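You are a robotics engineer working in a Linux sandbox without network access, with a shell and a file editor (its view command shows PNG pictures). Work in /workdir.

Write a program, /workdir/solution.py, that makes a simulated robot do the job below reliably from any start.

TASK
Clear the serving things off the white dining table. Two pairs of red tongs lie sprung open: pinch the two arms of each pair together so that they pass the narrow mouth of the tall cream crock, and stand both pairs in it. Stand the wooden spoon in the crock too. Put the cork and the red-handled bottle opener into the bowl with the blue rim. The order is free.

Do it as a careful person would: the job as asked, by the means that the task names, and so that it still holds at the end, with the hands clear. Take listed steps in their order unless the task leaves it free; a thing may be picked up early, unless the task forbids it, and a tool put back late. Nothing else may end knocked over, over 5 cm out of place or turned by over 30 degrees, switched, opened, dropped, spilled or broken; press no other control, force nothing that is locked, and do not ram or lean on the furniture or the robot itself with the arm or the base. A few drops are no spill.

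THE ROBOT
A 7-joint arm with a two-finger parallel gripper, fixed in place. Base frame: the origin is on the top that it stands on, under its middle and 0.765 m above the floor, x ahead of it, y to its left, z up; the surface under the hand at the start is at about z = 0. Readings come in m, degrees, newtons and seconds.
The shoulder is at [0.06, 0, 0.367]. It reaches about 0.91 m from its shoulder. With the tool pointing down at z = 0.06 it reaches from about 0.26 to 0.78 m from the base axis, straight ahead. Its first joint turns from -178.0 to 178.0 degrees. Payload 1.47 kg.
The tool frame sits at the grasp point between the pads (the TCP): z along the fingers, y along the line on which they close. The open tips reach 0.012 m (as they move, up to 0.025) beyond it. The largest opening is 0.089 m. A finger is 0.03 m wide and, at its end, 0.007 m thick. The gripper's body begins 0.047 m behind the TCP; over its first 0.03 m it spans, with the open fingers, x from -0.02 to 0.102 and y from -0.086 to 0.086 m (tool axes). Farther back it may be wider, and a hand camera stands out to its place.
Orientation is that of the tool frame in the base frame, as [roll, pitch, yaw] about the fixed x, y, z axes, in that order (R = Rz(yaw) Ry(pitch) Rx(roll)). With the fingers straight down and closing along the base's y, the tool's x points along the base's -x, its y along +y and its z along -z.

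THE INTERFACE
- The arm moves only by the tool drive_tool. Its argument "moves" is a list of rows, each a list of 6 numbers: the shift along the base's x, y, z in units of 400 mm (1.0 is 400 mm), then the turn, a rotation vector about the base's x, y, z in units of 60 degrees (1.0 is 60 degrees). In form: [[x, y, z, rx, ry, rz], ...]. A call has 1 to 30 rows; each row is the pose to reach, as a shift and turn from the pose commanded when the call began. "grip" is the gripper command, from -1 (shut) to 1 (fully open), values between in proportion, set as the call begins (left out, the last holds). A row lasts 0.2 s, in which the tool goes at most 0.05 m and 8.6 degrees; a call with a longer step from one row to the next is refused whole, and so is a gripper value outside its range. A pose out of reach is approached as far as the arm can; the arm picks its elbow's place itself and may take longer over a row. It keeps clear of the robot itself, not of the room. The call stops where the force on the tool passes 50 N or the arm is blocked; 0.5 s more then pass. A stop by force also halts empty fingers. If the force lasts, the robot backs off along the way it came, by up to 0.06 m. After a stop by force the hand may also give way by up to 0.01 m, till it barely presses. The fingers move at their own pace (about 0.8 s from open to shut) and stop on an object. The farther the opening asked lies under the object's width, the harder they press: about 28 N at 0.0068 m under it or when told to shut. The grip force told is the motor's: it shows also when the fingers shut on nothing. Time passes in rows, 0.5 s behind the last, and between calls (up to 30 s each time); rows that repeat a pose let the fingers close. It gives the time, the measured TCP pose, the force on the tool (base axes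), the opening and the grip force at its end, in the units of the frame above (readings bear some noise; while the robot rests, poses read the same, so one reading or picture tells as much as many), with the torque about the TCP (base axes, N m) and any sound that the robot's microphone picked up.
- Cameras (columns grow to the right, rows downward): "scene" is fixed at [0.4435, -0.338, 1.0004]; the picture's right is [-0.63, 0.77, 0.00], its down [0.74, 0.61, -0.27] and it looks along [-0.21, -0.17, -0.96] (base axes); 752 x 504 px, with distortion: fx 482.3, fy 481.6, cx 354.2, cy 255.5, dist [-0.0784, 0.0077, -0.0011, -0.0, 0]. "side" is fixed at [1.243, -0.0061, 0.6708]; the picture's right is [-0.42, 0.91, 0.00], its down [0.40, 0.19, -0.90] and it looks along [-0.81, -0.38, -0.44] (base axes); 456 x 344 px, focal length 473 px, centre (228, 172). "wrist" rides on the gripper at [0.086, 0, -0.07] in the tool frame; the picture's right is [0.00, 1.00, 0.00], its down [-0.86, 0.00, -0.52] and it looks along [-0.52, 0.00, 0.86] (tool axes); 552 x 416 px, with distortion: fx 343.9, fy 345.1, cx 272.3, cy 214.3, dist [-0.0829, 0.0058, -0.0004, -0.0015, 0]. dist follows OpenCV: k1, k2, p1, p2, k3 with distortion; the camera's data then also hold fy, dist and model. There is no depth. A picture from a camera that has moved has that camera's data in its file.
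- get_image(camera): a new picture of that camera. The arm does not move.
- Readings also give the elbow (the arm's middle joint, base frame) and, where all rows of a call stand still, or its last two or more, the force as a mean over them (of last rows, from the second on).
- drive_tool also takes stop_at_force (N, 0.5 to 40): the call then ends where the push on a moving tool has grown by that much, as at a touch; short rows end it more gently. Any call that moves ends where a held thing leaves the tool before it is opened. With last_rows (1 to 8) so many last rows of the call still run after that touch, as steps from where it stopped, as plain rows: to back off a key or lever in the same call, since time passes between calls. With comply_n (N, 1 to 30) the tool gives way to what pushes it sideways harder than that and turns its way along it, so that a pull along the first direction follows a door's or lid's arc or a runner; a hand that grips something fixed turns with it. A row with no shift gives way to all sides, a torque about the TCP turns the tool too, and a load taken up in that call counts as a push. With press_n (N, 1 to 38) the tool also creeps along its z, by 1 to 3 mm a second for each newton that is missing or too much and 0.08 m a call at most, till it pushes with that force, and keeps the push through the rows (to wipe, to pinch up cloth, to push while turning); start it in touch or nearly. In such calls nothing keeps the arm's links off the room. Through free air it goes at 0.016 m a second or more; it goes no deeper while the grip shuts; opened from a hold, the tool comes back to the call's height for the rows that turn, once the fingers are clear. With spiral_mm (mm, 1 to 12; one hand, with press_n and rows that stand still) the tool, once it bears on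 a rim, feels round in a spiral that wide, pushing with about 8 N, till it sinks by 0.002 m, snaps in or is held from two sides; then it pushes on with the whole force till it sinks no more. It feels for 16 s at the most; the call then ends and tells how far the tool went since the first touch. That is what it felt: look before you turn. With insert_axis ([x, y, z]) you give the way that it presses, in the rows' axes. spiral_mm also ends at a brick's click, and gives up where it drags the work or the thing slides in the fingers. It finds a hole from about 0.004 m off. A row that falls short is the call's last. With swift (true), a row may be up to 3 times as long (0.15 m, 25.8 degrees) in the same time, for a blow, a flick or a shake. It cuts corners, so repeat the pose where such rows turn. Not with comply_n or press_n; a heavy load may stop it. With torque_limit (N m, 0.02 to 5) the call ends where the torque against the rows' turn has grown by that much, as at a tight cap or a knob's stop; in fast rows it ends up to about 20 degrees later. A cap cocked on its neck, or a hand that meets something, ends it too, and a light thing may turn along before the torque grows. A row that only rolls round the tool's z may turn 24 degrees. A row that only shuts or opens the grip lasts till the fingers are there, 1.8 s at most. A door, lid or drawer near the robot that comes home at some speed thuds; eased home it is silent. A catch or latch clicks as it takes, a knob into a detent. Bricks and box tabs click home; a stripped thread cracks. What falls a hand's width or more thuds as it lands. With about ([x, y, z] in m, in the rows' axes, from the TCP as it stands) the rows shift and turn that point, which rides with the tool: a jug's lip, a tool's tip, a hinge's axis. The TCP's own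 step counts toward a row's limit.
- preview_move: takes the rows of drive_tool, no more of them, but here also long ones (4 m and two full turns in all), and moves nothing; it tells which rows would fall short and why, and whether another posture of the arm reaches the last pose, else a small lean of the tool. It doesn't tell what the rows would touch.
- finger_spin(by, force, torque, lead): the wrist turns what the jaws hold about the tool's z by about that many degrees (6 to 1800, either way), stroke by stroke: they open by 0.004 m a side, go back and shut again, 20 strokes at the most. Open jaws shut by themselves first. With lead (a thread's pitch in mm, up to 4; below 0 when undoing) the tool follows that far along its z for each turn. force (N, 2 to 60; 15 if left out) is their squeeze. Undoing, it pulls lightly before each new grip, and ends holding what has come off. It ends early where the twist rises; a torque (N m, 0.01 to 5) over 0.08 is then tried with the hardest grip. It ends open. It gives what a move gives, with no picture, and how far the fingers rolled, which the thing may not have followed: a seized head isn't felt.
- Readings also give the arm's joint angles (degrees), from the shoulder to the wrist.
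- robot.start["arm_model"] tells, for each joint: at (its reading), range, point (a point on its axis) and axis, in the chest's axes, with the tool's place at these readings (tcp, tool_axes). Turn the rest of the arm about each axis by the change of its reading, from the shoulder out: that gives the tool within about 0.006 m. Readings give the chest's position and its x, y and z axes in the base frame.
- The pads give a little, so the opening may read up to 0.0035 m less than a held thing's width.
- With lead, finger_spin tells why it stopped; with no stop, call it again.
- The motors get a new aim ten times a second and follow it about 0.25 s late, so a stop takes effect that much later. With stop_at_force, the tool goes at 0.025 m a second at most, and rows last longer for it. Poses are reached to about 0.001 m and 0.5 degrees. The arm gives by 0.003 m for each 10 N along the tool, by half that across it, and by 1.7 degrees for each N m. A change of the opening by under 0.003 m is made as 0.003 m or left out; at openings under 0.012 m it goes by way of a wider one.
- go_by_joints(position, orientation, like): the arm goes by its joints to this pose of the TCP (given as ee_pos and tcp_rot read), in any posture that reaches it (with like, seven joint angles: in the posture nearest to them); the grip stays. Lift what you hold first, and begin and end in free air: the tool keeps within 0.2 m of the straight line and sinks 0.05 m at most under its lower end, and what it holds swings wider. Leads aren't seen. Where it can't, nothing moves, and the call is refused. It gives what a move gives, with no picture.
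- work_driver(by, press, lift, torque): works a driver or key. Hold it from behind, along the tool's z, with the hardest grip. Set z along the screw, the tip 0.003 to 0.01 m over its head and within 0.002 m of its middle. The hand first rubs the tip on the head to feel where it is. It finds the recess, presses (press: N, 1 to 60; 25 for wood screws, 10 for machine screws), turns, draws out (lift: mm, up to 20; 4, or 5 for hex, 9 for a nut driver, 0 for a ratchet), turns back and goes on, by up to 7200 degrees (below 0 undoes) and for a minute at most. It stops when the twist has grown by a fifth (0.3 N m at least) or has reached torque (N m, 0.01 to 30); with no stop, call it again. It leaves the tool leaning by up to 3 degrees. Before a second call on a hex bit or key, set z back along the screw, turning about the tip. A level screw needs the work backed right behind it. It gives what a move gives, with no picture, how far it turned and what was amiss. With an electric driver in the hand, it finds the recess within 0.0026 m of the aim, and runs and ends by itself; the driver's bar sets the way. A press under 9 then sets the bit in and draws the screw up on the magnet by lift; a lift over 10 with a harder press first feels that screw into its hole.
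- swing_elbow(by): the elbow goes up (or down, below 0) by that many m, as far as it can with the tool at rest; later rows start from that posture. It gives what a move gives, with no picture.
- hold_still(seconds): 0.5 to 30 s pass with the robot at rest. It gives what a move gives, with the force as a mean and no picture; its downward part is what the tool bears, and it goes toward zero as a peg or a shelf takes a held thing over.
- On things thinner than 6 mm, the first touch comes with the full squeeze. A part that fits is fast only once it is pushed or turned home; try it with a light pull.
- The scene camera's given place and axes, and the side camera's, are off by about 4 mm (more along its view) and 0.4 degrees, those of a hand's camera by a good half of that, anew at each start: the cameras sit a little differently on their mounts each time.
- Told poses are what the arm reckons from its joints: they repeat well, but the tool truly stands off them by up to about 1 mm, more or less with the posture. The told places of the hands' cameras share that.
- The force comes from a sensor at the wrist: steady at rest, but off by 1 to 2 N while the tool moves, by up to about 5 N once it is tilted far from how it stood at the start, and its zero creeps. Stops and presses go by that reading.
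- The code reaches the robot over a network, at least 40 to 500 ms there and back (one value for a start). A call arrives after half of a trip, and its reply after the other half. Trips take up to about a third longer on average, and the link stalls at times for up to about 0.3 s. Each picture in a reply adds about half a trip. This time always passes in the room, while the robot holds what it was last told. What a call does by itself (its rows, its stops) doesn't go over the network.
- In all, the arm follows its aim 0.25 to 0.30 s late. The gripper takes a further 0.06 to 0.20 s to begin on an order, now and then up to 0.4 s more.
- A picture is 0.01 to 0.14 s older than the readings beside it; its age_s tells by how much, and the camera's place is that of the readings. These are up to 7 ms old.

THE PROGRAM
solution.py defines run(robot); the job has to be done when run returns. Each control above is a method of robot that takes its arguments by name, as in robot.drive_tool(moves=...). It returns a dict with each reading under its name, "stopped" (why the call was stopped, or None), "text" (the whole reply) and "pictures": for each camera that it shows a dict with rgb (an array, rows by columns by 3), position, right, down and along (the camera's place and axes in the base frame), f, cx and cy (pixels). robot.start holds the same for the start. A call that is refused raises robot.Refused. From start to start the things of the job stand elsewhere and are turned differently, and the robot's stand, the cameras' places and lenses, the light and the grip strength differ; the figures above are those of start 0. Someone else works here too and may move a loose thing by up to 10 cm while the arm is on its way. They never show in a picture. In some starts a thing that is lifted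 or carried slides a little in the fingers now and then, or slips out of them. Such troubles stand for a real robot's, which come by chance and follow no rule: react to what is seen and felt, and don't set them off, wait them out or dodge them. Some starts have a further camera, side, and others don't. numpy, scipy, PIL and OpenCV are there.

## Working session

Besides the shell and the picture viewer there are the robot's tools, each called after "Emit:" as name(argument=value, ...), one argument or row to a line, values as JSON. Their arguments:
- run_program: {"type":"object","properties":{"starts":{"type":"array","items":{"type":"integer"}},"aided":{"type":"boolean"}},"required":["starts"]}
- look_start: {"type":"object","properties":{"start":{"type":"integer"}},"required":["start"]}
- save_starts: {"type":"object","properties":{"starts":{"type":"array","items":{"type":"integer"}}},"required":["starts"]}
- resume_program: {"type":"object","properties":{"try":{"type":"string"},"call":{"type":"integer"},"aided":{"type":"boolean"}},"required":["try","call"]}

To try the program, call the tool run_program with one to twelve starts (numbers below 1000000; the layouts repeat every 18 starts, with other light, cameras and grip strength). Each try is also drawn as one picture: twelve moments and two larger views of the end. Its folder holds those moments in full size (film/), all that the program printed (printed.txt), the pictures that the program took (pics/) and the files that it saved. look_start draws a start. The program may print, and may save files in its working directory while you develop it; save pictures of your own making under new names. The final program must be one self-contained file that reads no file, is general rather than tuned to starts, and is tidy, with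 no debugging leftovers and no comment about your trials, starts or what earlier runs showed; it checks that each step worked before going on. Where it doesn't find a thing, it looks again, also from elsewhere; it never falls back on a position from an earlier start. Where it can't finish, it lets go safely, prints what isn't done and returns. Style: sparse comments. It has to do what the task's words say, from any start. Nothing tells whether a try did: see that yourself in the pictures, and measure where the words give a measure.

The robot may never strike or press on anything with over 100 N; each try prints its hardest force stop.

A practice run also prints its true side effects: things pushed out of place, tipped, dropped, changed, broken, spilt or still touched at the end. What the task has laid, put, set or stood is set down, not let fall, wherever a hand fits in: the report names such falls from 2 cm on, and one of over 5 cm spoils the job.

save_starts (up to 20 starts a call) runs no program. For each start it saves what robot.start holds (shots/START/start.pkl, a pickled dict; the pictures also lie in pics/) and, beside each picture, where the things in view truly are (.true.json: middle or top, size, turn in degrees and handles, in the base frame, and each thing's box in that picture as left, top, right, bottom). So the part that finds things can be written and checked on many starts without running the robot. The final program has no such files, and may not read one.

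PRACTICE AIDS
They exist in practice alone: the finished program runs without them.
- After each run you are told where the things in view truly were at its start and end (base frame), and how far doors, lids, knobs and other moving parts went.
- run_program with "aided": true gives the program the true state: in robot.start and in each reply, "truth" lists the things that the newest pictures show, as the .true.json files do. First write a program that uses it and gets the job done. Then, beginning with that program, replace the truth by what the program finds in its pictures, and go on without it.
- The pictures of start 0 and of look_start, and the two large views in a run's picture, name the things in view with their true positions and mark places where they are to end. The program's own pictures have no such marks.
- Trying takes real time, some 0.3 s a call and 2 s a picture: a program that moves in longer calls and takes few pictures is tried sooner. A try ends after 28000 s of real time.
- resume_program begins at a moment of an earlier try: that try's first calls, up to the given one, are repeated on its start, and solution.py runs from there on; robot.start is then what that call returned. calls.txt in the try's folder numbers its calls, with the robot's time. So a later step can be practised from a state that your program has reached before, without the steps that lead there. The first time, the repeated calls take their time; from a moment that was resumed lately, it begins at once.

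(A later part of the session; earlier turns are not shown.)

```bash
cd /workdir; cat src/10_base.py src/25_things.py
```

```text
"""Clears the table: tongs and spoon into the crock, cork and bottle opener into the bowl."""
import collections
import contextlib
import copy
import functools
import itertools

import cv2
import numpy as np
from scipy.sparse.csgraph import dijkstra
from scipy.spatial import cKDTree
from scipy.spatial.transform import Rotation

X, Y, Z = np.eye(3)
rad = np.radians
inv = np.linalg.inv
norm = np.linalg.norm


class Trouble(Exception):
    """A step did not work."""


class NoWay(Trouble):
    """The arm has no clear way to do a step."""


# ---------------------------------------------------------------- geometry

def unit(v):
    return v / norm(v, axis=-1, keepdims=True)


def heading(angle):
    return np.array([np.cos(angle), np.sin(angle), 0.0])


def pose(place=(0, 0, 0), turn=(0, 0, 0)):
    T = np.eye(4)
    T[:3, :3] = Rotation.from_rotvec(turn).as_matrix()
    T[:3, 3] = place
    return T


def frame(place, x, z):
    """The pose whose x axis is x and whose z axis is as near to z as can be."""
    x = unit(np.asarray(x, float))
    y = unit(np.cross(z, x))
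    T = np.eye(4)
    T[:3] = np.c_[x, y, np.cross(x, y), place]
    return T


def carry(T, points):
    return points @ T[..., :3, :3].swapaxes(-1, -2) + T[..., None, :3, 3]


def spot(T, point):
    return T[:3, :3] @ point + T[:3, 3]


def raised(T, height):
    return pose(height * Z) @ T


def turn_between(A, B):
    return Rotation.from_matrix(B[..., :3, :3] @ A[..., :3, :3].swapaxes(-1, -2)).as_rotvec()


def blend(A, B, t):
    T = pose(turn=t * turn_between(A, B)) @ A
    T[:3, 3] = (1 - t) * A[:3, 3] + t * B[:3, 3]
    return T


def circle(radius, z=0.0, n=24):
    a = np.arange(n) * 2 * np.pi / n
    return np.c_[radius * np.cos(a), radius * np.sin(a), np.full(n, z)]


def revolve(profile, step=0.004):
    """Surface points of a round thing with this (radius, height) profile."""
    rings = [p for a, b in zip(profile, profile[1:])
             for p in np.linspace(a, b, int(norm(np.subtract(a, b)) / step) + 2)]
    return np.concatenate([circle(r, z, int(2 * np.pi * r / step) + 1) for r, z in rings])


# ---------------------------------------------------------------- the arm

# Covering spheres in mm: link, x, y, z (from the shoulder, all joints at zero), radius.
LINKS = np.array([
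    (0, 0, 0, -67, 55), (0, 0, 0, 0, 60), (1, 0, 65, 0, 58), (1, 0, 65, 53, 56), (1, 0, 45, 103, 56),
    (1, 0, 10, 153, 52), (1, 0, 0, 193, 50), (2, 10, 0, 223, 52), (2, 30, 15, 263, 55), (2, 52, 20, 293, 57),
    (3, 52, -50, 293, 55), (3, 15, -50, 323, 54), (3, -15, -45, 363, 54), (3, -25, -15, 403, 50),
    (3, -25, 0, 443, 46), (4, -25, 0, 478, 46), (4, -25, -35, 518, 40), (4, -25, -55, 558, 38),
    (4, -25, -60, 598, 38), (4, -25, -55, 636, 44), (5, -25, 14, 636, 52), (5, -60, 10, 636, 50),
    (5, -101, 0, 631, 48), (5, -101, 0, 673, 43), (5, -101, 0, 713, 43)])
# In the tool frame: the gripper's body, its plug box and the camera on its stalk.
PALM = np.array([s for y in (-1, 1) for s in (
    (0, 14 * y, -130, 39), (0, 16 * y, -100, 38), (0, 22 * y, -70, 27),
    (-42, 10 * y, -88, 22), (-42, 10 * y, -112, 22))]
    + [(90, 0, -77, 22), (68, 0, -98, 12), (50, 0, -112, 12)]) / 1000
OPEN = 0.089
FINGER_HALF = 0.015


def finger_reach(opening):
    """How far the tips stand beyond the TCP; they swing on 55 mm links."""
    return np.sqrt(0.055 ** 2 - (opening / 2 - 0.009) ** 2) - 0.030


def hand_spheres(opening):
    """Rows of x, y, z, radius and the room to keep, in the tool frame."""
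    tip, half = finger_reach(opening), opening / 2
    rows = [(*s, 0.006) for s in PALM]
    for side in (-1, 1):
        rows += [(x, side * (half + out), tip - back, r, 0.0) for x in (-0.011, 0, 0.011)
                 for out, back, r in ((.0035, .004, .004), (.004, .014, .0045), (.005, .026, .006), (.009, .04, .009))]
        rows += [(0, side * (half + 0.021), tip - 0.061, 0.019, 0.003),
                 (0, side * (half / 2 + 0.03), tip / 2 - 0.07, 0.019, 0.003)]
    return np.array(rows)


class Arm:
    def __init__(self, start):
        model = start["arm_model"]
        chest = np.eye(4)
        chest[:3] = np.c_[np.transpose(start["chest axes"]), start["chest position"]]
        self.low, self.high = rad(model["range"]).T
        self.tool = chest @ frame(model["tcp"], model["tool_axes"][0], model["tool_axes"][2])
        self._set_joints(carry(chest, np.array(model["point"])), unit(np.array(model["axis"]) @ chest[:3, :3].T))
        zero = self.frames(-rad(model["at"]))
        self.tool = zero[7]
        self._set_joints(*self._joints(zero))
        self.shoulder = self.point[1]

    def _set_joints(self, point, axis):
        self.point, self.axis = point, axis
        self.cross = np.array([np.cross(np.eye(3), a) for a in axis])

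    def _joints(self, F):
        R = F[..., :7, :3, :3]
        return (R @ self.point[..., None])[..., 0] + F[..., :7, :3, 3], (R @ self.axis[..., None])[..., 0]

    def frames(self, q):
        """The motions of the seven links, then the tool's pose."""
        a = q[..., None, None]
        R = np.eye(3) + np.sin(a) * self.cross + (1 - np.cos(a)) * (self.cross @ self.cross)
        F = np.zeros(q.shape[:-1] + (8, 4, 4))
        F[..., :7, :3, :3] = R
        F[..., :7, :3, 3] = self.point - (R @ self.point[..., None])[..., 0]
        F[..., 3, 3] = 1
        F[..., 7, :, :] = self.tool
        for j in range(1, 8):
            F[..., j, :, :] = F[..., j - 1, :, :] @ F[..., j, :, :]
        return F

    def tool_at(self, q):
        return self.frames(q)[..., 7, :, :]

    def solve(self, T, q, rounds):
        """Least-motion inverse kinematics for a batch; also tells which postures arrived."""
        for _ in range(rounds):
            F = self.frames(q)
            miss = np.c_[T[..., :3, 3] - F[:, 7, :3, 3], 0.3 * turn_between(F[:, 7], T)]
            point, axis = self._joints(F)
            J = np.concatenate([np.cross(axis, F[:, 7:, :3, 3] - point), 0.3 * axis], -1)
            step = (J @ np.linalg.solve(J.swapaxes(1, 2) @ J + 1e-4 * np.eye(6), miss[..., None]))[..., 0]
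            q = np.clip(q + step / np.maximum(1, np.abs(step).max(1, keepdims=True) / 0.5), self.low, self.high)
        return q, norm(miss, axis=1) < 0.001

    def slack(self, q):
        """How far the joints are from their limits."""
        return np.minimum(q - self.low, self.high - q).min(-1)

    def stretch(self, T):
        """The share of the arm's length that these tool poses need at least."""
        wrist = T[..., :3, 3] - 0.247 * T[..., :3, 2] - self.shoulder
        axial = (wrist * T[..., :3, 2]).sum(-1)
        return np.hypot(axial, norm(np.cross(wrist, T[..., :3, 2]), axis=-1) - 0.076) / 0.649

    def seeds(self, T, rng):
        away = T[:, :3, 3] - 0.2 * T[:, :3, 2] - self.shoulder
        swing = rng.uniform(-1, 1, (len(T), 1))
        q = rad(rng.uniform([-10, 10, -10, 40, -100, -70, -140], [10, 50, 10, 120, 100, 130, 140], (len(T), 7))
                + swing * [-50, 0, 95, 0, -60, 0, 0] + np.abs(swing) * [0, 50, 0, 0, 0, 0, 0])
        q[:, 0] += np.arctan2(away[:, 1], away[:, 0])
        return q

    def spheres(self, F, hand):
        """Centres, radii and the room to keep, for the links and the given spheres of the tool."""
        links = F[..., LINKS[:, 0], :3, :]
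        centres = (links[..., :3] @ (LINKS[:, 1:4] / 1000 + self.shoulder)[..., None])[..., 0] + links[..., 3]
        return (np.concatenate([centres, carry(F[..., 7, :, :], hand[:, :3])], -2),
                np.r_[LINKS[:, 4] / 1000, hand[:, 3]], np.r_[np.full(len(LINKS), 0.012), hand[:, 4]])

    def apart(self, a, b):
        """How far the arm lies apart in two postures, from the elbow on."""
        centres = self.spheres(self.frames(np.array([a, b])), hand_spheres(OPEN))[0][:, 9:]
        return norm(centres[0] - centres[1], axis=1).max()

    @staticmethod
    def own_room(centres, radii):
        """The gap between what the wrist carries and the arm up to its forearm."""
        near, far = centres[..., :18, :], centres[..., len(LINKS) + 6:, :]
        squared = ((near ** 2).sum(-1)[..., None] + (far ** 2).sum(-1)[..., None, :]
                   - 2 * near @ far.swapaxes(-1, -2))
        return (np.sqrt(np.abs(squared)) - radii[:18, None] - radii[len(LINKS) + 6:]).min((-1, -2))


# ---------------------------------------------------------------- obstacles

STAND = np.array([(-0.17, -0.15, -0.1), (0.15, 0.23, 0.11)])
POST, POST_RADIUS = (-0.12, 0.17), 0.02
BOUQUET_TOP, BOUQUET_RADIUS, VASE_RADIUS = 0.435, 0.145, 0.047
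FAR = 0.05


class Room:
    """Free space: above the table, beside the robot's stand, the bouquet and a cloud of small things."""

    def __init__(self, bouquet, cloud=()):
        self.bouquet = bouquet
        self.tree = cKDTree(np.concatenate([[(9, 9, 9)], *cloud]))

    def distance(self, P):
        z = P[..., 2]
        stand = norm(np.maximum(np.maximum(STAND[0] - P, P - STAND[1]), 0), axis=-1)
        column = np.hypot(np.hypot(P[..., 0] - 0.06, P[..., 1]), np.maximum(z - 0.3, 0)) - 0.065
        post = norm(P[..., :2] - POST, axis=-1) - POST_RADIUS
        r = norm(P[..., :2] - self.bouquet, axis=-1)
        side, top = r - BOUQUET_RADIUS + 0.02, z - BOUQUET_TOP + 0.02
        crown = np.where((side > 0) & (top > 0), np.hypot(side, top), np.maximum(side, top)) - 0.02
        crown = np.maximum(crown, 0.64 * (r - 0.05) - 0.77 * (z - 0.235))
        vase = np.maximum(r - VASE_RADIUS, z - 0.3)
        return np.minimum.reduce([stand, column, post, crown, vase])

    def gap(self, P, radii, keep):
        """The least spare room of sets of spheres, up to FAR."""
        need = radii + keep
        gaps = np.minimum(self.distance(P), P[..., 2]) - need
        for group, reach in ((need > 0.03, 0.08), (need <= 0.03, 0.03)):
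            low = group & (P[..., 2] < 0.31 + reach + FAR)
            near = self.tree.query(P[low], distance_upper_bound=reach + FAR)[0]
            gaps[low] = np.minimum(gaps[low], near - np.broadcast_to(need, gaps.shape)[low])
        return np.minimum(gaps.min(-1), FAR)

    def hand_gap(self, T, hand):
        return self.gap(carry(T, hand[:, :3]), hand[:, 3], hand[:, 4])

    def arm_gap(self, arm, q, hand):
        centres, radii, keep = arm.spheres(arm.frames(q), hand)
        return np.minimum(self.gap(centres[..., 5:, :], radii[5:], keep[5:]), arm.own_room(centres, radii))


# ---------------------------------------------------------------- the things

CROCK_RIM, CROCK_FLOOR, CROCK_NECK = 0.200, 0.005, 0.0365
CROCK = revolve([(0.056, 0.01), (0.056, 0.16), (0.046, 0.182), (0.045, 0.2), (0.04, 0.201), (CROCK_NECK, 0.188)], 0.006)
BOWL_RIM, BOWL_RADIUS = 0.065, 0.0655
BOWL_INSIDE = np.array([(0, 0.007), (0.03, 0.007), (0.044, 0.016), (0.054, 0.028), (0.059, 0.042), (0.063, BOWL_RIM)])
BOWL = revolve([*BOWL_INSIDE, (0.068, BOWL_RIM), (0.062, 0.03)])
TONGS_OPEN, TONGS_PINCHED = rad(6.15), rad([-1.1, -0.7, -0.3, 0.9])


def rod(x0, r0, x1, r1, rings=2):
    return np.concatenate([circle(r, x, 10) for x, r in np.linspace((x0, r0), (x1, r1), rings)])[:, [2, 0, 1]]


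def plate(outline, thickness):
    """An upright plate, from (x, half height) pairs."""
    return np.array([(x, y * thickness / 2, z * h) for x, h in outline for y in (-1, 1) for z in (-1, 1)])


Shape = collections.namedtuple("Shape", "colour coloured steel")


def tongs_shape(spread):
    """The hinge is the origin, the tips lie along x."""
    red = [np.concatenate([circle(r, side * z, 12) for r, z in ((0.0083, 0.0094), (0.0083, 0.0137), (0.0073, 0.0146))])
           for side in (-1, 1)]
    steel = [np.r_[circle(0.0072, -0.009, 12), circle(0.0072, 0.009, 12)]]
    ring = [carry(pose(-0.0133 * X, a * Z), circle(0.0022, 0, 6)[:, [0, 2, 1]] + 0.0064 * X)
            for a in rad(np.arange(0, 361, 40))]
    red += [np.r_[a, b] for a, b in zip(ring, ring[1:])]
    for side in (-1, 1):
        arm = pose(turn=side * spread * Z) @ pose(side * 0.0064 * Y)
        tip = [(0.202, 0.007), (0.228, 0.0145), (0.245, 0.0145), (0.256, 0.009), (0.261, 0.002)]
        red += [carry(arm, plate([(0.022, 0.009), (0.16, 0.009)], 0.0034)), carry(arm, plate(tip, 0.0035))]
        steel += [carry(arm, plate([(a, 0.008), (b, 0.008)], 0.003)) for a, b in ((0.004, 0.022), (0.16, 0.202))]
    return Shape("red", red, steel)


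def spoon_shape():
    oval = circle(1, 0, 16) * (0.043, 0.024, 0)
    handle = np.r_[rod(0, 0.002, 0.002, 0.0046), rod(0.006, 0.0062, 0.217, 0.0053, 9)]
    return Shape("wood", [handle, np.r_[oval + (0.256, 0, 0.006), 0.6 * oval + (0.256, 0, -0.004)]], [])


def opener_shape():
    head = np.array([(x, y * s, z) for x, y in ((0.1, 0.008), (0.11, 0.02), (0.14, 0.018))
                     for s in (-1, 1) for z in (-0.003, 0.003)])
    handle = np.r_[rod(0, 0.007, 0.012, 0.0105), rod(0.035, 0.011, 0.088, 0.008)]
    return Shape("red", [handle], [rod(0.088, 0.007, 0.1, 0.006), head])


def fill(parts, step=0.005):
    """Points all over convex parts."""
    points = np.concatenate([np.linspace(a, b, int(norm(a - b) / step * 1.5) + 2)
                             for part in parts for a, b in itertools.combinations(part, 2)])
    return points[np.unique(np.round(points / step), axis=0, return_index=True)[1]]


def chain(*runs):
    """Spheres along x, as (from, to, radius) runs."""
    return np.array([(x, 0, 0, r, 0.0) for a, b, r in runs for x in np.linspace(a, b, int((b - a) / 0.025) + 2)])


class Kind:
    """Shape, look and handling of one kind of thing. Its x axis runs to the end that goes in first.

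    Its rests are the poses in which it stays on a table, the usual one first."""

    def __init__(self, name, count, sure, shape, rests, ends, balance, widths, spheres, pinched=None):
        self.name, self.count, self.sure = name, count, sure
        self.shape, self.held_shapes = shape, pinched or [shape]
        self.cloud = fill(shape.coloured + shape.steel)
        self.rests = [rest @ pose(-balance * X) for rest in rests]
        self.back, self.tip = ends
        self.balance = balance
        self.held_width, self.span = widths
        self.spheres = spheres


TONGS = Kind("tongs", 2, 0.52, tongs_shape(TONGS_OPEN),
             [pose(0.015 * Z), frame(0.021 * Z, X + TONGS_OPEN * Z, -Y)], (-0.022, 0.261), 0.115, (0.015, 0.052),
             chain((0, 0.25, 0.015)), [tongs_shape(spread) for spread in TONGS_PINCHED])
SPOON = Kind("wooden spoon", 1, 0.55, spoon_shape(), [pose(0.006 * Z)], (0, 0.299), 0.165, (0.012, 0.038),
             chain((0, 0.21, 0.008), (0.24, 0.275, 0.024)))
OPENER = Kind("bottle opener", 1, 0.62, opener_shape(), [pose(0.011 * Z)], (0, 0.14), 0.065, (0.021, 0.048),
              chain((0.01, 0.09, 0.011), (0.12, 0.12, 0.021)))
CORK = Kind("cork", 1, 0.42, Shape("wood", [rod(-0.022, 0.0115, 0.022, 0.0115)], []),
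            [frame(0.022 * Z, Z, X), pose(0.0115 * Z)], (-0.022, 0.022), 0.0, (0.023, 0.05),
            chain((-0.011, 0.011, 0.016)))


class Thing:
    def __init__(self, kind, at):
        self.kind, self.at = kind, at

    @property
    def cloud(self):
        return carry(self.at, self.kind.cloud)

    @property
    def middle(self):
        return spot(self.at, self.kind.balance * X)

    @property
    def on_edge(self):
        """Whether these are tongs that lie on one arm, with the other above it."""
        return self.kind is TONGS and abs(self.at[2, 2]) < 0.5

    def mask(self, view):
        return view.silhouette(self.kind.shape.coloured + self.kind.shape.steel, self.at)


def tool_on(point, along, pitch, flip, lowest):
    """The tool over a point, closing across 'along', with its z 'pitch' down from that direction.

    The pads cover the point as well as they can without the tips going under 'lowest'."""
    z = np.cos(pitch) * along - np.sin(pitch) * Z
    x = np.sin(pitch) * along + np.cos(pitch) * Z
    height = point[2] - lowest
    inside = min(FINGER_HALF, height / 2 / max(abs(x[2]), 1e-6))
    depth = min((height - inside * abs(x[2])) / -z[2], 0.014)
    place = point + (FINGER_HALF - inside) * np.sign(x[2]) * x + (depth - finger_reach(0.018)) * z
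    return frame(place, flip * x, z)
```

```bash
cd /workdir; rm -rf /tmp/src_v8; cp -r src /tmp/src_v8; cp solution.py /tmp/final_v5.py
```

```text
(no output)
```

Emit:
run_program(
  starts=[353,354,355,356,357,358,359,360,361,362],
)

```text
start 353: the program ran to its end; ended at 374 s after 149 calls; force stops 0; side effects: none; picture: runs/062_start353/film.png
truly, at the start (base frame, m): wine cork middle [0.211, -0.446, 0.022], turned 55.0 degrees; breakfast bowl middle [0.184, -0.778, 0.033], turned 135.0 degrees; bottle opener middle [0.028, -0.566, 0.012], turned 135.0 degrees; wooden spoon middle [0.184, -0.58, 0.008], turned -135.0 degrees; crock top [0.479, -0.605, 0.005], turned -83.0 degrees; tongs middle [0.41, -0.346, 0.013], turned -135.0 degrees; tongs middle [0.283, -0.304, 0.015], turned -135.0 degrees; tied bouquet middle [-0.007, -0.332, 0.214], turned 135.0 degrees; glass vase middle [-0.007, -0.332, 0.118], turned 135.0 degrees
truly, at the end (base frame, m): wine cork middle [0.163, -0.769, 0.029], turned 144.0 degrees; breakfast bowl middle [0.183, -0.777, 0.033], turned 135.0 degrees; bottle opener middle [0.178, -0.802, 0.05], turned -109.0 degrees; wooden spoon middle [0.497, -0.623, 0.153], turned 151.0 degrees; crock top [0.48, -0.605, 0.005], turned -83.0 degrees; tongs middle [0.468, -0.618, 0.14], turned 117.0 degrees; tongs middle [0.46, -0.597, 0.14], turned 29.0 degrees; tied bouquet middle [-0.007, -0.332, 0.214], turned 135.0 degrees
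truly, parts that move: remote channel button slides from 0 (shut) to 2 (open) mm: -0 at the start, -0 to -0 on the way, -0 at the end; remote power button slides from 0 (shut) to 2 (open) mm: -0 at the start, -0 to -0 on the way, -0 at the end
All done.

start 354: the program ran to its end; ended at 357 s after 163 calls; force stops 0; side effects: none; picture: runs/062_start354/film.png
truly, at the start (base frame, m): wine cork middle [0.409, -0.564, 0.022], turned -79.0 degrees; breakfast bowl middle [0.184, -0.778, 0.033], turned 135.0 degrees; bottle opener middle [0.028, -0.566, 0.012], turned 135.0 degrees; wooden spoon middle [0.184, -0.58, 0.008], turned -135.0 degrees; crock top [0.354, -0.636, 0.005], turned 135.0 degrees; tongs middle [0.41, -0.346, 0.013], turned -135.0 degrees; tongs middle [0.283, -0.304, 0.015], turned -135.0 degrees; tied bouquet middle [-0.007, -0.332, 0.214], turned 135.0 degrees; glass vase middle [-0.007, -0.332, 0.118], turned 135.0 degrees; utensil crock middle [0.354, -0.636, 0.101], turned 135.0 degrees
truly, at the end (base frame, m): wine cork middle [0.166, -0.763, 0.033], turned -125.0 degrees; breakfast bowl middle [0.184, -0.778, 0.033], turned 135.0 degrees; bottle opener middle [0.174, -0.806, 0.051], turned -108.0 degrees; wooden spoon middle [0.384, -0.64, 0.153], turned -88.0 degrees; crock top [0.353, -0.636, 0.005], turned 135.0 degrees; tongs middle [0.338, -0.643, 0.14], turned 89.0 degrees; tongs middle [0.343, -0.621, 0.145], turned -85.0 degrees; tied bouquet middle [-0.007, -0.332, 0.214], turned 135.0 degrees; glass vase middle [-0.007, -0.332, 0.118], turned 135.0 degrees
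truly, parts that move: remote channel button slides from 0 (shut) to 2 (open) mm: -0 at the start, -0 to -0 on the way, -0 at the end; remote power button slides from 0 (shut) to 2 (open) mm: -0 at the start, -0 to -0 on the way, -0 at the end
All done.

start 355: the program ran to its end; ended at 474 s after 197 calls; force stops 0; side effects: none; picture: runs/062_start355/film.png
truly, at the start (base frame, m): wine cork middle [0.399, -0.542, 0.022], turned 76.0 degrees; breakfast bowl middle [0.184, -0.778, 0.033], turned 135.0 degrees; bottle opener middle [0.028, -0.566, 0.012], turned 135.0 degrees; wooden spoon middle [0.184, -0.58, 0.008], turned -135.0 degrees; crock top [0.437, -0.648, 0.005], turned -53.0 degrees; tongs middle [0.41, -0.346, 0.013], turned -135.0 degrees; tongs middle [0.283, -0.304, 0.015], turned -135.0 degrees; tied bouquet middle [-0.007, -0.332, 0.214], turned 135.0 degrees; glass vase middle [-0.007, -0.332, 0.118], turned 135.0 degrees
truly, at the end (base frame, m): wine cork middle [0.174, -0.762, 0.018], turned 135.0 degrees; breakfast bowl middle [0.181, -0.776, 0.033], turned 135.0 degrees; bottle opener middle [0.185, -0.753, 0.05], turned 91.0 degrees; wooden spoon middle [0.443, -0.669, 0.15], turned 48.0 degrees; crock top [0.437, -0.648, 0.005], turned -51.0 degrees; tongs middle [0.415, -0.643, 0.14], turned 18.0 degrees; tongs middle [0.424, -0.663, 0.14], turned 123.0 degrees; tied bouquet middle [-0.007, -0.332, 0.214], turned 135.0 degrees; glass vase middle [-0.007, -0.332, 0.118], turned 135.0 degrees
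truly, parts that move: remote power button slides from 0 (shut) to 2 (open) mm: -0 at the start, -0 to -0 on the way, -0 at the end; remote channel button slides from 0 (shut) to 2 (open) mm: -0 at the start, -0 to -0 on the way, -0 at the end
bottle opener: it slipped out of the fingers
All done.

start 356: the program ran to its end; ended at 338 s after 147 calls; force stops 0; side effects: none; picture: runs/062_start356/film.png
truly, at the start (base frame, m): wine cork middle [0.31, -0.482, 0.022], turned -130.0 degrees; breakfast bowl middle [0.148, -0.742, 0.033], turned 135.0 degrees; bottle opener middle [-0.007, -0.53, 0.012], turned 135.0 degrees; wooden spoon middle [0.148, -0.544, 0.008], turned -135.0 degrees; crock top [0.435, -0.545, 0.005], turned 10.0 degrees; tongs middle [0.375, -0.311, 0.013], turned -135.0 degrees; tongs middle [0.247, -0.268, 0.015], turned -135.0 degrees; utensil crock middle [0.435, -0.545, 0.101], turned 10.0 degrees; tied bouquet middle [-0.042, -0.297, 0.214], turned 135.0 degrees; television remote middle [0.552, -0.453, 0.009], turned -160.0 degrees; remote channel button middle [0.558, -0.471, 0.022], slid to -0.0 (shut 0.0, open 0.002); remote power button middle [0.572, -0.509, 0.022], slid to -0.0 (shut 0.0, open 0.002); glass vase middle [-0.042, -0.297, 0.118], turned 135.0 degrees
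truly, at the end (base frame, m): wine cork middle [0.135, -0.721, 0.035], turned -133.0 degrees; breakfast bowl middle [0.148, -0.742, 0.033], turned 135.0 degrees; bottle opener middle [0.129, -0.758, 0.05], turned -134.0 degrees; wooden spoon middle [0.457, -0.554, 0.152], turned -175.0 degrees; tongs middle [0.422, -0.537, 0.143], turned -140.0 degrees; tongs middle [0.425, -0.56, 0.142], turned 152.0 degrees; tied bouquet middle [-0.042, -0.297, 0.214], turned 135.0 degrees; glass vase middle [-0.042, -0.297, 0.118], turned 135.0 degrees
truly, parts that move: remote channel button slides from 0 (shut) to 2 (open) mm: -0 at the start, -0 to -0 on the way, -0 at the end; remote power button slides from 0 (shut) to 2 (open) mm: -0 at the start, -0 to -0 on the way, -0 at the end
All done.

start 357: the program ran to its end; ended at 415 s after 184 calls; force stops 0; side effects: none; picture: runs/062_start357/film.png
truly, at the start (base frame, m): wine cork middle [0.489, -0.571, 0.022], turned -121.0 degrees; breakfast bowl middle [0.148, -0.742, 0.033], turned 135.0 degrees; bottle opener middle [-0.007, -0.53, 0.012], turned 135.0 degrees; wooden spoon middle [0.148, -0.544, 0.008], turned -135.0 degrees; crock top [0.339, -0.535, 0.005], turned 109.0 degrees; tongs middle [0.375, -0.311, 0.013], turned -135.0 degrees; tongs middle [0.198, -0.309, 0.015], turned 47.0 degrees; utensil crock middle [0.339, -0.535, 0.101], turned 109.0 degrees; tied bouquet middle [-0.042, -0.297, 0.214], turned 135.0 degrees; television remote middle [0.552, -0.453, 0.009], turned -160.0 degrees; remote channel button middle [0.558, -0.471, 0.022], slid to -0.0 (shut 0.0, open 0.002); glass vase middle [-0.042, -0.297, 0.118], turned 135.0 degrees; remote power button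 middle [0.572, -0.509, 0.022], slid to -0.0 (shut 0.0, open 0.002)
truly, at the end (base frame, m): wine cork middle [0.134, -0.724, 0.029], turned 176.0 degrees; breakfast bowl middle [0.148, -0.742, 0.033], turned 135.0 degrees; bottle opener middle [0.138, -0.766, 0.051], turned -124.0 degrees; wooden spoon middle [0.344, -0.557, 0.152], turned 94.0 degrees; tongs middle [0.33, -0.546, 0.142], turned 122.0 degrees; tongs middle [0.329, -0.519, 0.142], turned -169.0 degrees; tied bouquet middle [-0.042, -0.297, 0.214], turned 135.0 degrees
truly, parts that move: remote channel button slides from 0 (shut) to 2 (open) mm: -0 at the start, -0 to -0 on the way, -0 at the end; remote power button slides from 0 (shut) to 2 (open) mm: -0 at the start, -0 to -0 on the way, -0 at the end
All done.

start 358: the program ran to its end; ended at 392 s after 182 calls; force stops 0; side effects: none; picture: runs/062_start358/film.png
truly, at the start (base frame, m): wine cork middle [0.412, -0.477, 0.022], turned 91.0 degrees; breakfast bowl middle [0.184, -0.778, 0.033], turned 135.0 degrees; bottle opener middle [0.028, -0.566, 0.012], turned 135.0 degrees; wooden spoon middle [0.184, -0.58, 0.008], turned -135.0 degrees; crock top [0.46, -0.6, 0.005], turned -32.0 degrees; tongs middle [0.41, -0.346, 0.013], turned -135.0 degrees; tongs middle [0.283, -0.304, 0.015], turned -135.0 degrees; tied bouquet middle [-0.007, -0.332, 0.214], turned 135.0 degrees; glass vase middle [-0.007, -0.332, 0.118], turned 135.0 degrees
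truly, at the end (base frame, m): wine cork middle [0.157, -0.77, 0.029], turned 63.0 degrees; breakfast bowl middle [0.18, -0.776, 0.033], turned 135.0 degrees; bottle opener middle [0.187, -0.754, 0.05], turned 75.0 degrees; wooden spoon middle [0.48, -0.613, 0.152], turned 157.0 degrees; tongs middle [0.447, -0.584, 0.141], turned 10.0 degrees; tongs middle [0.453, -0.611, 0.14], turned 118.0 degrees; tied bouquet middle [-0.007, -0.332, 0.214], turned 135.0 degrees
truly, parts that move: remote channel button slides from 0 (shut) to 2 (open) mm: -0 at the start, -0 to -0 on the way, -0 at the end; remote power button slides from 0 (shut) to 2 (open) mm: -0 at the start, -0 to -0 on the way, -0 at the end
All done.

start 359: the program ran to its end; ended at 412 s after 158 calls; force stops 0; side effects: none; picture: runs/062_start359/film.png
truly, at the start (base frame, m): wine cork middle [0.405, -0.538, 0.022], turned 145.0 degrees; breakfast bowl middle [0.184, -0.778, 0.033], turned 135.0 degrees; bottle opener middle [0.028, -0.566, 0.012], turned 135.0 degrees; wooden spoon middle [0.184, -0.58, 0.008], turned -135.0 degrees; crock top [0.515, -0.655, 0.005], turned -87.0 degrees; tongs middle [0.41, -0.346, 0.013], turned -135.0 degrees; tongs middle [0.283, -0.304, 0.015], turned -135.0 degrees; tied bouquet middle [-0.007, -0.332, 0.214], turned 135.0 degrees; glass vase middle [-0.007, -0.332, 0.118], turned 135.0 degrees
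truly, at the end (base frame, m): wine cork middle [0.19, -0.751, 0.029], turned 121.0 degrees; breakfast bowl middle [0.187, -0.775, 0.033], turned 144.0 degrees; bottle opener middle [0.211, -0.774, 0.054], turned -171.0 degrees; wooden spoon middle [0.534, -0.671, 0.153], turned 156.0 degrees; tongs middle [0.503, -0.664, 0.141], turned 100.0 degrees; tongs middle [0.498, -0.641, 0.141], turned 4.0 degrees
truly, parts that move: remote power button slides from 0 (shut) to 2 (open) mm: -0 at the start, -0 to -0 on the way, -0 at the end; remote channel button slides from 0 (shut) to 2 (open) mm: -0 at the start, -0 to -0 on the way, -0 at the end
All done.

start 360: the program ran to its end; ended at 448 s after 182 calls; force stops 0; side effects: none; picture: runs/062_start360/film.png
truly, at the start (base frame, m): wine cork middle [0.552, -0.615, 0.022], turned 37.0 degrees; breakfast bowl middle [0.219, -0.813, 0.033], turned 135.0 degrees; bottle opener middle [0.064, -0.601, 0.012], turned 135.0 degrees; wooden spoon middle [0.219, -0.615, 0.008], turned -135.0 degrees; crock top [0.466, -0.667, 0.005], turned -153.0 degrees; tongs middle [0.446, -0.381, 0.013], turned -135.0 degrees; tongs middle [0.276, -0.388, 0.015], turned -131.0 degrees; tied bouquet middle [0.028, -0.368, 0.214], turned 135.0 degrees
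truly, at the end (base frame, m): wine cork middle [0.238, -0.794, 0.03], turned -7.0 degrees; breakfast bowl middle [0.219, -0.81, 0.033], turned 131.0 degrees; bottle opener middle [0.21, -0.786, 0.051], turned 118.0 degrees; wooden spoon middle [0.484, -0.687, 0.152], turned 139.0 degrees; tongs middle [0.447, -0.66, 0.141], turned 24.0 degrees; tongs middle [0.459, -0.676, 0.14], turned 131.0 degrees; tied bouquet middle [0.028, -0.368, 0.214], turned 135.0 degrees
truly, parts that move: remote power button slides from 0 (shut) to 2 (open) mm: -0 at the start, -0 to -0 on the way, -0 at the end; remote channel button slides from 0 (shut) to 2 (open) mm: -0 at the start, -0 to -0 on the way, -0 at the end
bottle opener: it slipped out of the fingers
All done.

start 361: the program ran to its end; ended at 354 s after 144 calls; force stops 0; side effects: none; picture: runs/062_start361/film.png
truly, at the start (base frame, m): wine cork middle [0.394, -0.429, 0.022], turned 47.0 degrees; breakfast bowl middle [0.184, -0.778, 0.033], turned 135.0 degrees; bottle opener middle [0.028, -0.566, 0.012], turned 135.0 degrees; wooden spoon middle [0.184, -0.58, 0.008], turned -135.0 degrees; tongs middle [0.41, -0.346, 0.013], turned -135.0 degrees; tongs middle [0.283, -0.304, 0.015], turned -135.0 degrees; tied bouquet middle [-0.007, -0.332, 0.214], turned 135.0 degrees; glass vase middle [-0.007, -0.332, 0.118], turned 135.0 degrees
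truly, at the end (base frame, m): wine cork middle [0.154, -0.761, 0.035], turned -16.0 degrees; breakfast bowl middle [0.178, -0.774, 0.033], turned 136.0 degrees; bottle opener middle [0.167, -0.8, 0.051], turned -105.0 degrees; wooden spoon middle [0.48, -0.635, 0.153], turned -150.0 degrees; tongs middle [0.445, -0.606, 0.142], turned -94.0 degrees; tongs middle [0.442, -0.623, 0.142], turned 123.0 degrees
truly, parts that move: remote power button slides from 0 (shut) to 2 (open) mm: -0 at the start, -0 to -0 on the way, -0 at the end; remote channel button slides from 0 (shut) to 2 (open) mm: -0 at the start, -0 to -0 on the way, -0 at the end
All done.

start 362: the program ran to its end; ended at 404 s after 179 calls; force stops 0; side effects: none; picture: runs/062_start362/film.png
truly, at the start (base frame, m): wine cork middle [0.462, -0.721, 0.022], turned 51.0 degrees; breakfast bowl middle [0.219, -0.813, 0.033], turned 135.0 degrees; bottle opener middle [0.064, -0.601, 0.012], turned 135.0 degrees; wooden spoon middle [0.219, -0.615, 0.008], turned -135.0 degrees; crock top [0.402, -0.581, 0.005], turned 55.0 degrees; tongs middle [0.446, -0.381, 0.013], turned -135.0 degrees; tongs middle [0.318, -0.339, 0.015], turned -135.0 degrees; tied bouquet middle [0.028, -0.368, 0.214], turned 135.0 degrees; glass vase middle [0.028, -0.368, 0.118], turned 135.0 degrees; utensil crock middle [0.402, -0.581, 0.101], turned 55.0 degrees
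truly, at the end (base frame, m): wine cork middle [0.211, -0.791, 0.032], turned 0.0 degrees; breakfast bowl middle [0.219, -0.812, 0.033], turned 138.0 degrees; bottle opener middle [0.235, -0.802, 0.055], turned -144.0 degrees; wooden spoon middle [0.434, -0.602, 0.153], turned 157.0 degrees; crock top [0.415, -0.585, 0.005], turned 64.0 degrees; tongs middle [0.404, -0.569, 0.141], turned -83.0 degrees; tongs middle [0.404, -0.59, 0.142], turned 112.0 degrees; tied bouquet middle [0.028, -0.368, 0.214], turned 135.0 degrees
truly, parts that move: remote channel button slides from 0 (shut) to 2 (open) mm: -0 at the start, -0 to -0 on the way, -0 at the end; remote power button slides from 0 (shut) to 2 (open) mm: -0 at the start, -0 to -0 on the way, -0 at the end
All done.
```

```bash
cd /workdir; cat /tmp/ends.py; python3 /tmp/ends.py 062
```

```text
import cv2,glob,sys,numpy as np
ims=[]
for d in sorted(glob.glob(f'/workdir/runs/{sys.argv[1]}_start*')):
    im=cv2.imread(sorted(glob.glob(d+'/film/*.png'))[-1]); h,w=im.shape[:2]
    im=cv2.resize(im[int(h*.2):,int(w*.08):int(w*.88)],(400,270),interpolation=cv2.INTER_AREA)
    cv2.putText(im,d[-3:],(5,20),0,.7,(0,255,255),2); ims.append(im)
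ims+=[ims[0]*0]*(-len(ims)%4)
cv2.imwrite(f'/workdir/v/ends{sys.argv[1]}.jpg',np.vstack([np.hstack(ims[i:i+4]) for i in range(0,len(ims),4)]))
```

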